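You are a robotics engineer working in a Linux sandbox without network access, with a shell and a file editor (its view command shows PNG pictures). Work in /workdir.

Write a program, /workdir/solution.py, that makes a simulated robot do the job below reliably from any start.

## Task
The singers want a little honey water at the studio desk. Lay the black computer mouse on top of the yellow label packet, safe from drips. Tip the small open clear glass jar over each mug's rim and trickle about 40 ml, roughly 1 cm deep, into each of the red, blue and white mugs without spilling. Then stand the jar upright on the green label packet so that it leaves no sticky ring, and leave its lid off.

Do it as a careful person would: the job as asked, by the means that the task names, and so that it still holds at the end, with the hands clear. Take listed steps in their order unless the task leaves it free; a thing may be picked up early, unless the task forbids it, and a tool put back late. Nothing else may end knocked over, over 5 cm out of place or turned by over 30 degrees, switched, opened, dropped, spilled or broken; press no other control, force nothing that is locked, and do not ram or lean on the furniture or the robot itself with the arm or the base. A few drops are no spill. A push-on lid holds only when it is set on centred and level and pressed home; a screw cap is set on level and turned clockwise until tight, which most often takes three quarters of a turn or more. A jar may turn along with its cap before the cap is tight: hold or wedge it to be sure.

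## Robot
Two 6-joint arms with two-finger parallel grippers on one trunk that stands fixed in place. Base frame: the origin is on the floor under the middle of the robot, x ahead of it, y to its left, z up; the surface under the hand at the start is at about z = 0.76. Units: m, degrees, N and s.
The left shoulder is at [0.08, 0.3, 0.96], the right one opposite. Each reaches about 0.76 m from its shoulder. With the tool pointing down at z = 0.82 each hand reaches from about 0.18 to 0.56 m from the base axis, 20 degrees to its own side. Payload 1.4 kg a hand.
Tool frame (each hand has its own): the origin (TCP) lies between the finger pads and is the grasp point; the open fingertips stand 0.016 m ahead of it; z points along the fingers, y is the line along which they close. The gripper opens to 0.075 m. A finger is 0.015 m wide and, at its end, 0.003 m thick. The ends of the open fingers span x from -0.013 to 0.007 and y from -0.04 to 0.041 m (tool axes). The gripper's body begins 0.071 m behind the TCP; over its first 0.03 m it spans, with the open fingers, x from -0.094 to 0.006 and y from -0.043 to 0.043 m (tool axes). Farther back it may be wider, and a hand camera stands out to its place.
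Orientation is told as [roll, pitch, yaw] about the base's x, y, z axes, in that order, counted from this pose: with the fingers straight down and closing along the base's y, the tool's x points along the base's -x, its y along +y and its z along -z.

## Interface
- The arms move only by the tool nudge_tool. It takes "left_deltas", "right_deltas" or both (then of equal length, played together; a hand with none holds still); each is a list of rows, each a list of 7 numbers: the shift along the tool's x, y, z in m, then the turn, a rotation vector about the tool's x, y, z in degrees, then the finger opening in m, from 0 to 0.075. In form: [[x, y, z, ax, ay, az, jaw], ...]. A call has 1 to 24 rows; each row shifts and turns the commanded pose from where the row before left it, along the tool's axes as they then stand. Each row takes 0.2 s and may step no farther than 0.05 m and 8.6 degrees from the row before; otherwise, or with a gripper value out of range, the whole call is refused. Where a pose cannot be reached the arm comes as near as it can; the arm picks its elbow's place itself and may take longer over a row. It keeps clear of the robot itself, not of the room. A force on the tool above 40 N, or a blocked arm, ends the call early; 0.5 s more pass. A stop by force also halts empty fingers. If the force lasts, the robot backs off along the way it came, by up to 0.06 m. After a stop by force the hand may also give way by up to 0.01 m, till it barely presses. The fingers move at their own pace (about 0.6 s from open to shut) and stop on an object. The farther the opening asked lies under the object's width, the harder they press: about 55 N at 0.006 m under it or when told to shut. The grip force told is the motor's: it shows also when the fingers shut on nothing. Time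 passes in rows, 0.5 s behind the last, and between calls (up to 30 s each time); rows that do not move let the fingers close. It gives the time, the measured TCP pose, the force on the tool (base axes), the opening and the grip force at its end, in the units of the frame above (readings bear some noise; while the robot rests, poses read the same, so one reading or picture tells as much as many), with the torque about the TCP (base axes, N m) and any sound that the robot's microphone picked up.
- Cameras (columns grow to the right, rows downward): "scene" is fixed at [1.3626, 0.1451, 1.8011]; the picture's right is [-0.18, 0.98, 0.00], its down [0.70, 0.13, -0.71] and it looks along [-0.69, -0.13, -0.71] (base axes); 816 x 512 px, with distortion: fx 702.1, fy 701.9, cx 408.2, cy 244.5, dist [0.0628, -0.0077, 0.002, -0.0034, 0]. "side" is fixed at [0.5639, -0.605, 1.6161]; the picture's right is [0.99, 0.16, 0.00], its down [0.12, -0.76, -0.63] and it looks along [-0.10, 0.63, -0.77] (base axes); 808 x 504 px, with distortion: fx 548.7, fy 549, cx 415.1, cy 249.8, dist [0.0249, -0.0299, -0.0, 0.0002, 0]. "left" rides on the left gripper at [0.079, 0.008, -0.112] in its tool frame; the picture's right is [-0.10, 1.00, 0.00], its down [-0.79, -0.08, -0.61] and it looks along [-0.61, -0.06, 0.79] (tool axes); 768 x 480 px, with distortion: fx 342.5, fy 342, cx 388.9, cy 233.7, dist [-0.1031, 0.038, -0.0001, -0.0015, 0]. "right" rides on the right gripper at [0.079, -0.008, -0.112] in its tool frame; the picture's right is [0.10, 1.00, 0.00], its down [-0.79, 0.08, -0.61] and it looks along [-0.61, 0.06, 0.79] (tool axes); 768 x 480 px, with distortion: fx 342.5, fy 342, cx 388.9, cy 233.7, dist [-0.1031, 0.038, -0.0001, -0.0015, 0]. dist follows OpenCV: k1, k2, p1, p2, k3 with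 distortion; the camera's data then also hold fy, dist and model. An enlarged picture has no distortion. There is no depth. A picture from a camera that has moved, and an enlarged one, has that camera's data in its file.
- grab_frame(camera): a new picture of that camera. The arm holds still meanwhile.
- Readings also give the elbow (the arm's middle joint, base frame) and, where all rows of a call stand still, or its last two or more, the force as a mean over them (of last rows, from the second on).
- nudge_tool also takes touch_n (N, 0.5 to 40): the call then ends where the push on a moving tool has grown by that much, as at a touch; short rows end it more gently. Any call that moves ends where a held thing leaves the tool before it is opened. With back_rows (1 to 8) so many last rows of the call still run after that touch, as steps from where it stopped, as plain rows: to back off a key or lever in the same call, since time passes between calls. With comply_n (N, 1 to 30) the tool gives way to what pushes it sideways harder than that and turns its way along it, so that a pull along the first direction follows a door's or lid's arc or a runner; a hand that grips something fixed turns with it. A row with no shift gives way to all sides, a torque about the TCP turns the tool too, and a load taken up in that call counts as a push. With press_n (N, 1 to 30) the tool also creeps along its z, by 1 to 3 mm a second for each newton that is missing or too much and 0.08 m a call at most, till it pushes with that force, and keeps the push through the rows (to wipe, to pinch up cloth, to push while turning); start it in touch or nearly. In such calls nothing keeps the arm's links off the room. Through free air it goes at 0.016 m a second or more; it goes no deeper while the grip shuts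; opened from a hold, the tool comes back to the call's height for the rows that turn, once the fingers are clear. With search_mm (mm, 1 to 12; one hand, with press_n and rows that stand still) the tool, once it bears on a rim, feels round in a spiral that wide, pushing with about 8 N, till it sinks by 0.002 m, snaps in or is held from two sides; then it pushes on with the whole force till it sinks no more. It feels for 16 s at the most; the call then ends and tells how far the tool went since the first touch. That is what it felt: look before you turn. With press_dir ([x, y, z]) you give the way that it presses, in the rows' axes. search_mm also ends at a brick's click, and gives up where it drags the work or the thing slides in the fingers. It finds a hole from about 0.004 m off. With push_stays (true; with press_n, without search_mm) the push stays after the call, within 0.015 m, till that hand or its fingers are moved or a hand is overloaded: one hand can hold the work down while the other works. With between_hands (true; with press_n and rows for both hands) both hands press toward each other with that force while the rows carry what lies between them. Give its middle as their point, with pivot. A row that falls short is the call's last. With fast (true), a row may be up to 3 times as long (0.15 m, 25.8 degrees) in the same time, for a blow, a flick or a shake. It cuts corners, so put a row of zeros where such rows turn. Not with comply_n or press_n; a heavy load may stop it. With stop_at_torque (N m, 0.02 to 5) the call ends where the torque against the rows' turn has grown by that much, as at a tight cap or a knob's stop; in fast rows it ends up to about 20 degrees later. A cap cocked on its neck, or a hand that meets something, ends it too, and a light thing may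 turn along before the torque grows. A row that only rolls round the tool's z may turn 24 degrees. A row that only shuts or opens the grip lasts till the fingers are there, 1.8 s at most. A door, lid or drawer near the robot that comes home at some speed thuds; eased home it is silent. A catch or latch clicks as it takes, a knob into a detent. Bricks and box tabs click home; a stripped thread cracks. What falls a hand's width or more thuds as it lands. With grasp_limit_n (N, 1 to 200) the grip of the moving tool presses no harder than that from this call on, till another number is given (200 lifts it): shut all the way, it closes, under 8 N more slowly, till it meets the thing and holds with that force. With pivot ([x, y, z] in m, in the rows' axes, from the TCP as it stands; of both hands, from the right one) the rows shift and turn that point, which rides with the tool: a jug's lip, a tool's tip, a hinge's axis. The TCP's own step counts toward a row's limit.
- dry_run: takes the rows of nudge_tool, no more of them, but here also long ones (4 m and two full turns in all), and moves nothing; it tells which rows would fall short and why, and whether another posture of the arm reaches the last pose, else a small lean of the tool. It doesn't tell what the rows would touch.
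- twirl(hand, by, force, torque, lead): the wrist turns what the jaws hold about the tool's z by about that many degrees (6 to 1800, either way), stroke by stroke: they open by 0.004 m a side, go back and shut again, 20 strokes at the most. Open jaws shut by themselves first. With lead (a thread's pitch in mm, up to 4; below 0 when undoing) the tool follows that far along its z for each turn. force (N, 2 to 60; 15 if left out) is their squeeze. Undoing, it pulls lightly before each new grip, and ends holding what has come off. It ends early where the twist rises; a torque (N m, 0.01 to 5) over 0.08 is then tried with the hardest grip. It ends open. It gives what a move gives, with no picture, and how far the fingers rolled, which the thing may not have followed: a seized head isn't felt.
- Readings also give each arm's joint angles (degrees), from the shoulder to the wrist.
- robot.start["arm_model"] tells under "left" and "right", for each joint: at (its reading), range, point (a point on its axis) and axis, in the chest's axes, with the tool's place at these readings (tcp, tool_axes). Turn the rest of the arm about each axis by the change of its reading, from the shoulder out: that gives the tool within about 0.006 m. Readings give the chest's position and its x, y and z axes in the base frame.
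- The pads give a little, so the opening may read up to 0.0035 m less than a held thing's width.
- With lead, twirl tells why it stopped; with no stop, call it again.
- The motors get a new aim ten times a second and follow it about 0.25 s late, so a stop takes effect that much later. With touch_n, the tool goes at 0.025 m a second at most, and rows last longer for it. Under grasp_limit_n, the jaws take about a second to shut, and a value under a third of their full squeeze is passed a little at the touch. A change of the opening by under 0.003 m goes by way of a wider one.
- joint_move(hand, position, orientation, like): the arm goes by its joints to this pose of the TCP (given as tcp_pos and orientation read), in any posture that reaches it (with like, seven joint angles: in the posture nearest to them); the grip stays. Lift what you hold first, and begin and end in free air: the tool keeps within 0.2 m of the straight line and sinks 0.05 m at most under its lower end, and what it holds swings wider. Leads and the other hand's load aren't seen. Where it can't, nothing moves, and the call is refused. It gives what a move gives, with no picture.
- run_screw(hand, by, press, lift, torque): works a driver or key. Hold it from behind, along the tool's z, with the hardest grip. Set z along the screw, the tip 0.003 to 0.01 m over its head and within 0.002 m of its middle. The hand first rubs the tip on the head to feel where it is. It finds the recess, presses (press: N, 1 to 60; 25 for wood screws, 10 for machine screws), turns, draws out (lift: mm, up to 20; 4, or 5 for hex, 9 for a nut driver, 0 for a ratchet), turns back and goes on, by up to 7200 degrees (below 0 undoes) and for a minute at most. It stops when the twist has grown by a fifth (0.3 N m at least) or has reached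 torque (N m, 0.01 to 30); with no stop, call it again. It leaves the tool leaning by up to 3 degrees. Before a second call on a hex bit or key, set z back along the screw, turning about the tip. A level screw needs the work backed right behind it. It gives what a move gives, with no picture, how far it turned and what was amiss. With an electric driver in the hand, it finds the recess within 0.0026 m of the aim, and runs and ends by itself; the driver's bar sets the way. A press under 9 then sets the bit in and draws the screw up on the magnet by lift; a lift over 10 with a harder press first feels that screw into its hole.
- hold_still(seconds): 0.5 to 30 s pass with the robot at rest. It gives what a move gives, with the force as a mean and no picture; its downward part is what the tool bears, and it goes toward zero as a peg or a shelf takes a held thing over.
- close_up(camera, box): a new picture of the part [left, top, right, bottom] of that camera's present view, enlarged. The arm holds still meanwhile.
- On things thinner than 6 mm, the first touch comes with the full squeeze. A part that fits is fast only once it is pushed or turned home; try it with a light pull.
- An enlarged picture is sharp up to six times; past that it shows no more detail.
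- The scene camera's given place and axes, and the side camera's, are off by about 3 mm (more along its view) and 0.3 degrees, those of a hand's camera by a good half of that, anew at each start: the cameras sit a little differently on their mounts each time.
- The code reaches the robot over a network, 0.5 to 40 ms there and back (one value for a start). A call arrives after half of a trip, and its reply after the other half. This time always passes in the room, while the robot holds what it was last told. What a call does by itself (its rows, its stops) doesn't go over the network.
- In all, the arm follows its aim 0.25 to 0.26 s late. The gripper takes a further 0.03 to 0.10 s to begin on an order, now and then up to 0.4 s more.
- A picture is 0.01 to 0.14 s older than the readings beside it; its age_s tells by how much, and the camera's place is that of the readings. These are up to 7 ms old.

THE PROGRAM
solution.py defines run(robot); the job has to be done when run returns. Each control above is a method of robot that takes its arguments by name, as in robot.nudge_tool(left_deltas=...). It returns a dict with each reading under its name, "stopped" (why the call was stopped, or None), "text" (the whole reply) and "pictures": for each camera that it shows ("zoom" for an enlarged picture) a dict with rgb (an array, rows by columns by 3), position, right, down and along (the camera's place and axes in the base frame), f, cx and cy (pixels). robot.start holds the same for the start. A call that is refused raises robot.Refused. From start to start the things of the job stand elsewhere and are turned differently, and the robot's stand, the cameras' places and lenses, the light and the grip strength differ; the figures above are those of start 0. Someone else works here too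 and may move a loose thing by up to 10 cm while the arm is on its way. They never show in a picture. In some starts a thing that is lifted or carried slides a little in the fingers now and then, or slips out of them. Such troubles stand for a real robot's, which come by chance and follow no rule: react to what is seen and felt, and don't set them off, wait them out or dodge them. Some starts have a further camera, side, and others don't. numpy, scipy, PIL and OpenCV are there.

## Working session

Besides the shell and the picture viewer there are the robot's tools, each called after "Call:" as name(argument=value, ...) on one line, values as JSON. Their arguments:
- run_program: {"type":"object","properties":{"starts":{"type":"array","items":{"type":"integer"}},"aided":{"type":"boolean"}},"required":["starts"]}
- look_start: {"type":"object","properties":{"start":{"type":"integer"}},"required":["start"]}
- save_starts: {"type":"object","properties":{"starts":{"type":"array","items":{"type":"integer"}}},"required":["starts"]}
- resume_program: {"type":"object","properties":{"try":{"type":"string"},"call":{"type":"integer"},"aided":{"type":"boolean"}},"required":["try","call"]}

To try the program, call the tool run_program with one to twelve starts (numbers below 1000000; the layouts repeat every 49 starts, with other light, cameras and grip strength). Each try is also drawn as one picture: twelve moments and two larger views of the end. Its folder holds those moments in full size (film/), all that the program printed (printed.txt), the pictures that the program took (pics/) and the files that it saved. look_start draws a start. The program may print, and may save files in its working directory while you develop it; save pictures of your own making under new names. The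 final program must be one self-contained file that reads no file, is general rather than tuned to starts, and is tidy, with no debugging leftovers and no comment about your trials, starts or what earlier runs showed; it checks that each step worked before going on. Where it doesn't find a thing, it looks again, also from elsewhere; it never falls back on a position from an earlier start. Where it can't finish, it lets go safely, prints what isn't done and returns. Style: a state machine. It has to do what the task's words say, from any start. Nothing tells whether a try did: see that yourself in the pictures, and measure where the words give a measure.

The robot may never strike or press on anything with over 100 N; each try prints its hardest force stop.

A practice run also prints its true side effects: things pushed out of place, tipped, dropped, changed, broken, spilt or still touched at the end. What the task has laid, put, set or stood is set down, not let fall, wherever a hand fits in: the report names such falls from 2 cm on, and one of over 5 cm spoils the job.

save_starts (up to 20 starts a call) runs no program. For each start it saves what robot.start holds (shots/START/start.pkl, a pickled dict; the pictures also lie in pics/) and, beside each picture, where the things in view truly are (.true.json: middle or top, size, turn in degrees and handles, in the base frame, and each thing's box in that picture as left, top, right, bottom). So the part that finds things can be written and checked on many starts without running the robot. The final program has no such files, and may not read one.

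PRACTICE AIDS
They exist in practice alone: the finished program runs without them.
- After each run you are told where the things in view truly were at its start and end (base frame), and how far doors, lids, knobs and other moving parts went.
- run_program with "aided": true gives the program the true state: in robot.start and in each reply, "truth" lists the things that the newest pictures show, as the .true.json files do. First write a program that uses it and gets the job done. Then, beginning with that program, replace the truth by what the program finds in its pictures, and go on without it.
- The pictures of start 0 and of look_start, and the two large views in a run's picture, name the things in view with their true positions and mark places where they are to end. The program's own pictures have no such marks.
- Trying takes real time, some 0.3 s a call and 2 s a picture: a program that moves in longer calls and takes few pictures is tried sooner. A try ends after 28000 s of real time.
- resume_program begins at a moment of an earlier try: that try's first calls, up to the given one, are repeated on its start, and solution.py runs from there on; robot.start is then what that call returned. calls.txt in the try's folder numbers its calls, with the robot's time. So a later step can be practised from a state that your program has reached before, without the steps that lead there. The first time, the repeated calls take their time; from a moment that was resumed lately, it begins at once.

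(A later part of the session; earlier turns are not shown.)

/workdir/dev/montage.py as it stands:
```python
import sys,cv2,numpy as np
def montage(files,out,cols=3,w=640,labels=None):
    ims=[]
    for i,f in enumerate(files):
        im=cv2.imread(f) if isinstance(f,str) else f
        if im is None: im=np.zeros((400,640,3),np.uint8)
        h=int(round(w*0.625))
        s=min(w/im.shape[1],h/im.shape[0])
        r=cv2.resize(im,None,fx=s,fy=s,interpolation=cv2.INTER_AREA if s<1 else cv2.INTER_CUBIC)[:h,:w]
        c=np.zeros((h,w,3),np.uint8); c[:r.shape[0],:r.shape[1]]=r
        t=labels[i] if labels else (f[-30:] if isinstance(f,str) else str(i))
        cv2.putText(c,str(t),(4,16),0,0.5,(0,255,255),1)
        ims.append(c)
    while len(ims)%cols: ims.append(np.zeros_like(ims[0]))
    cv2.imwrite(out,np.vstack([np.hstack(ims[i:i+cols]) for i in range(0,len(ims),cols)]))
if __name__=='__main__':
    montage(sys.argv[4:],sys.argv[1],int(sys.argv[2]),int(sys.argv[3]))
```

View /workdir/out/m1.png

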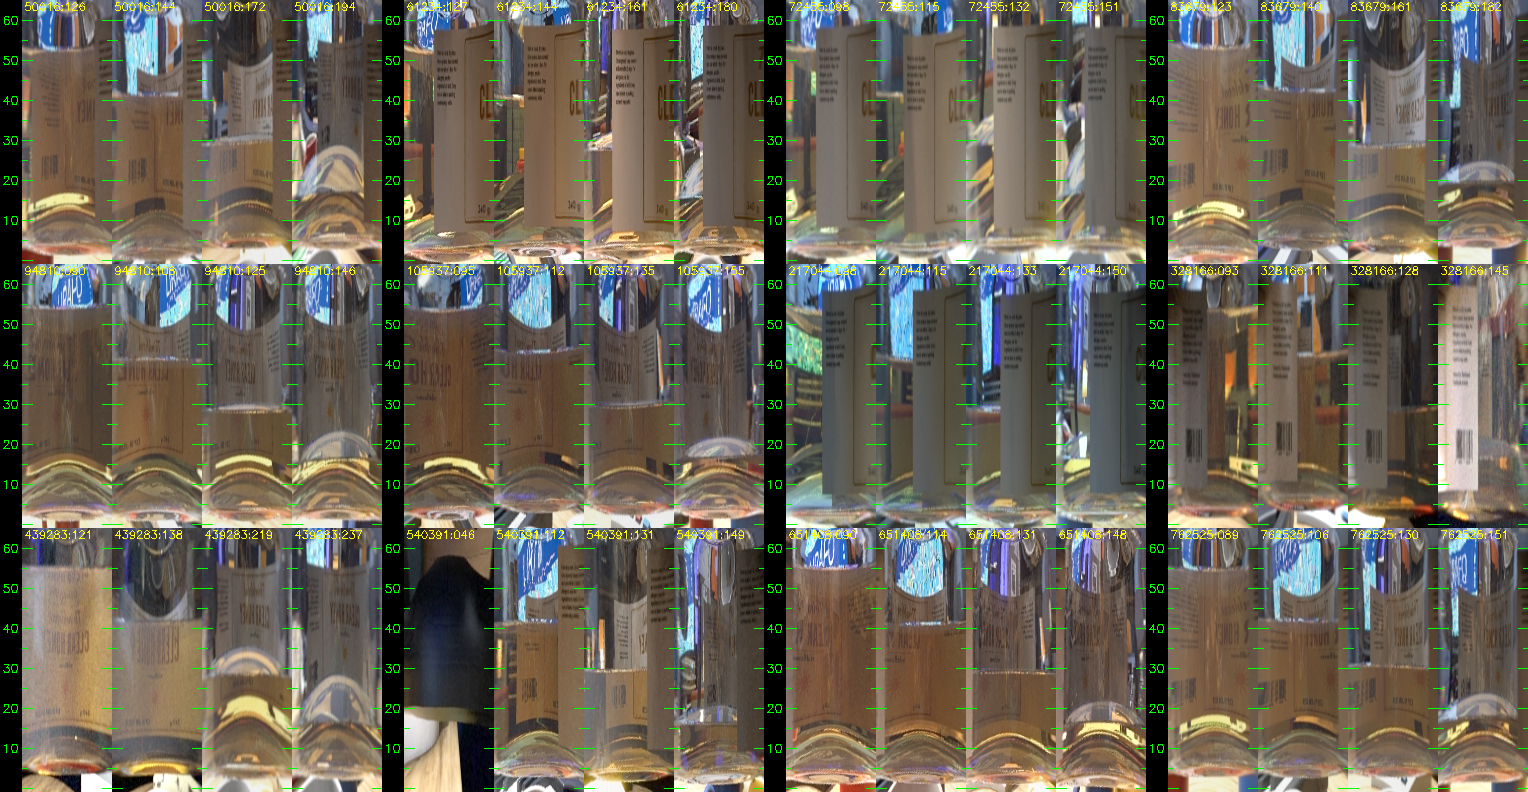

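View /workdir/out/m2.png

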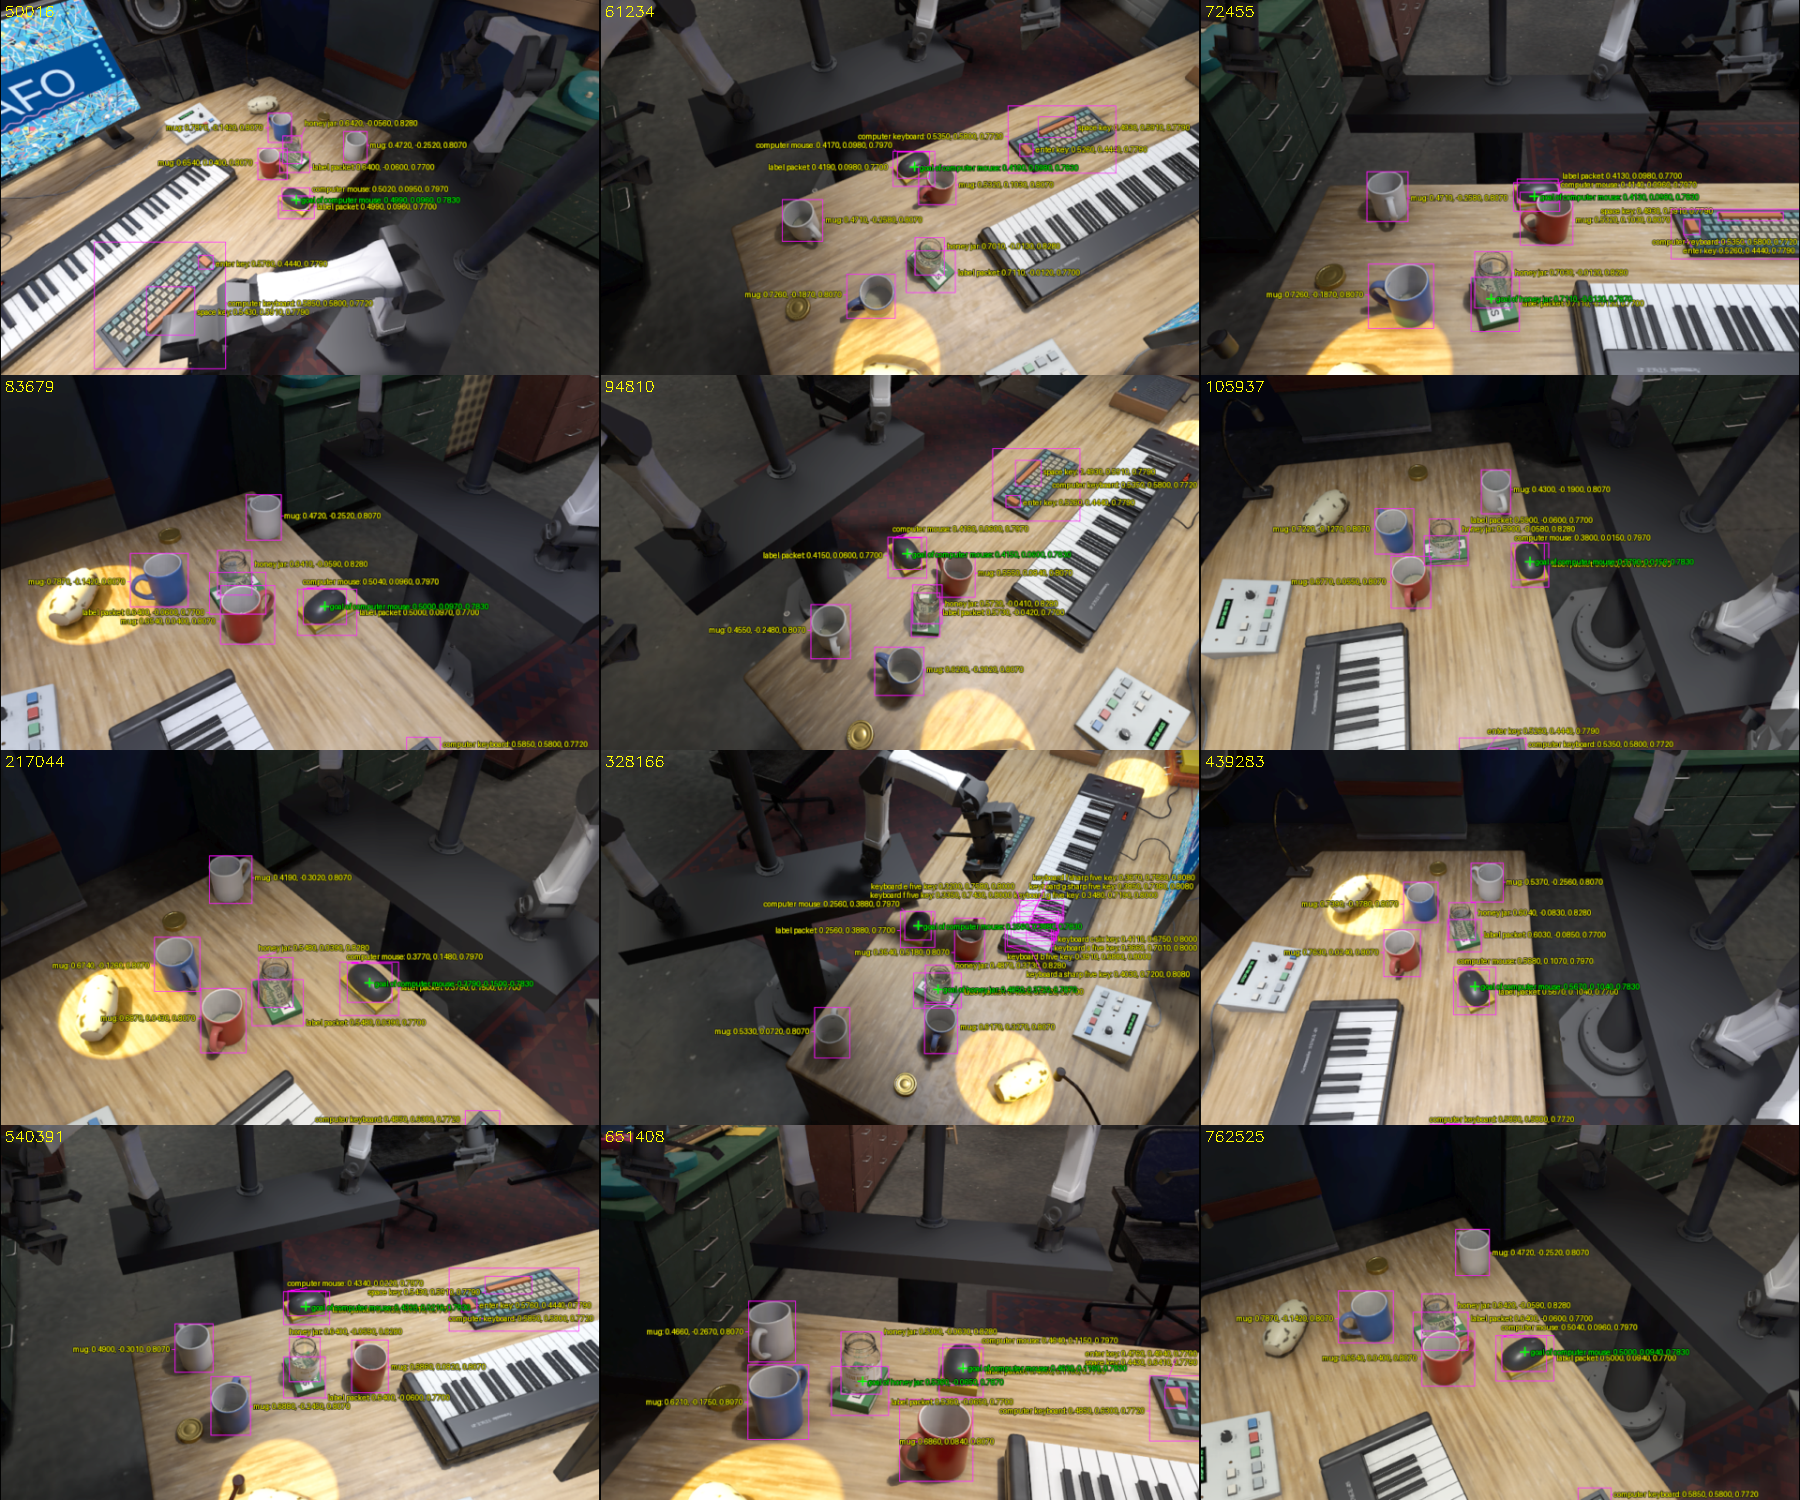

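View /workdir/out/m3.png

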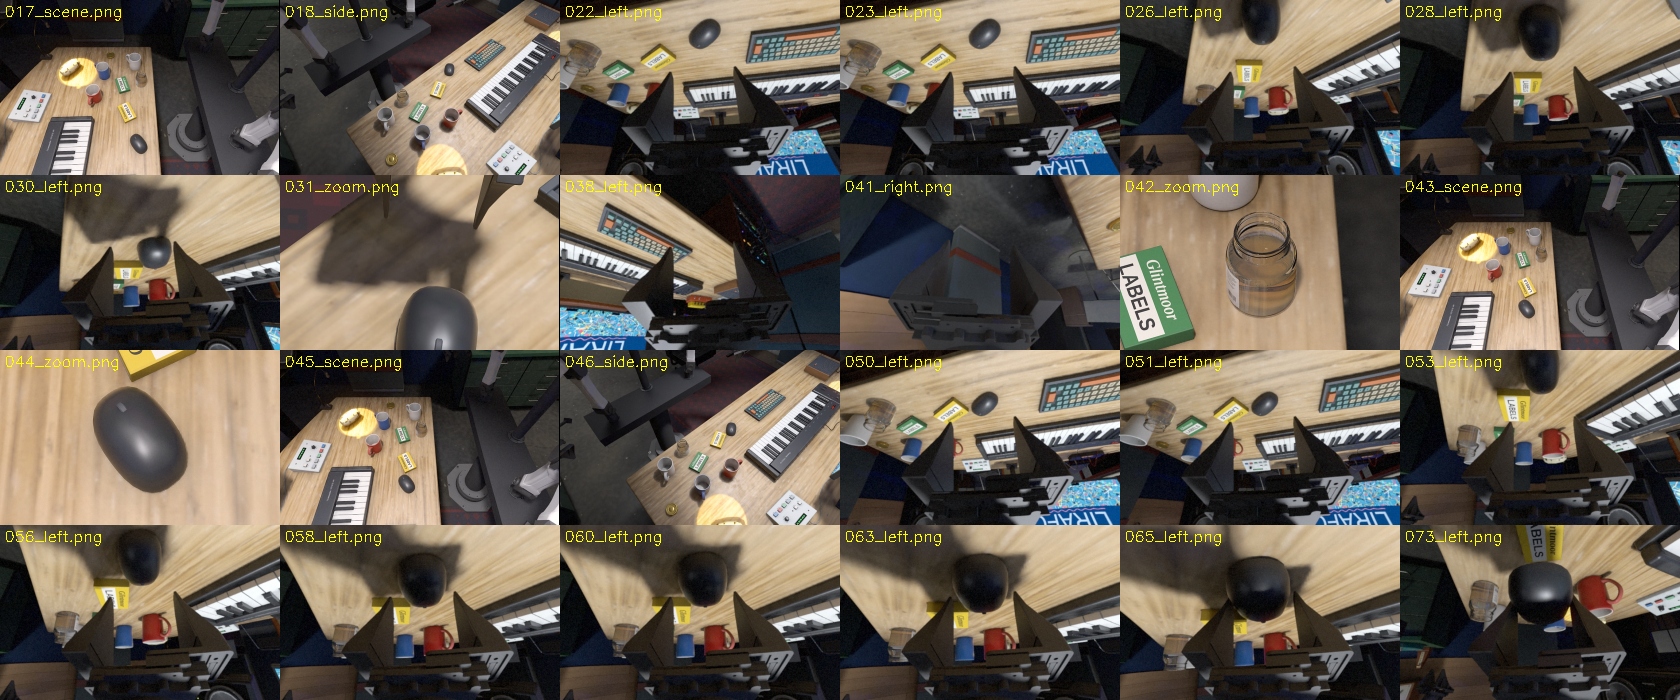

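```bash
cd /workdir && python3 - <<'E'
import sys,glob; sys.path.insert(0,'dev')
from montage import montage; import cv2,numpy as np
g=lambda im:(255*(im/255.)**.7).astype(np.uint8)
fs=[f for s,a in (('50016',3),('61234',1),('83679',1)) for f in sorted(glob.glob(f'runs/033_start{s}/film/*'))[a:a+5]]
montage([g(cv2.imread(f)) for f in fs],'out/m3.png',5,330,[f.split('start')[1].replace('/film/',' ') for f in fs])
print([s%49 for s in [147001,196004,245007,294009,343011,392014,441017,490021,539022,588027,637030,686035]])
E
md5sum solution.py
```

```text
[1, 4, 7, 9, 11, 14, 17, 21, 22, 27, 30, 35]
ad31201bd88171907a761745d1568c9c  solution.py
```

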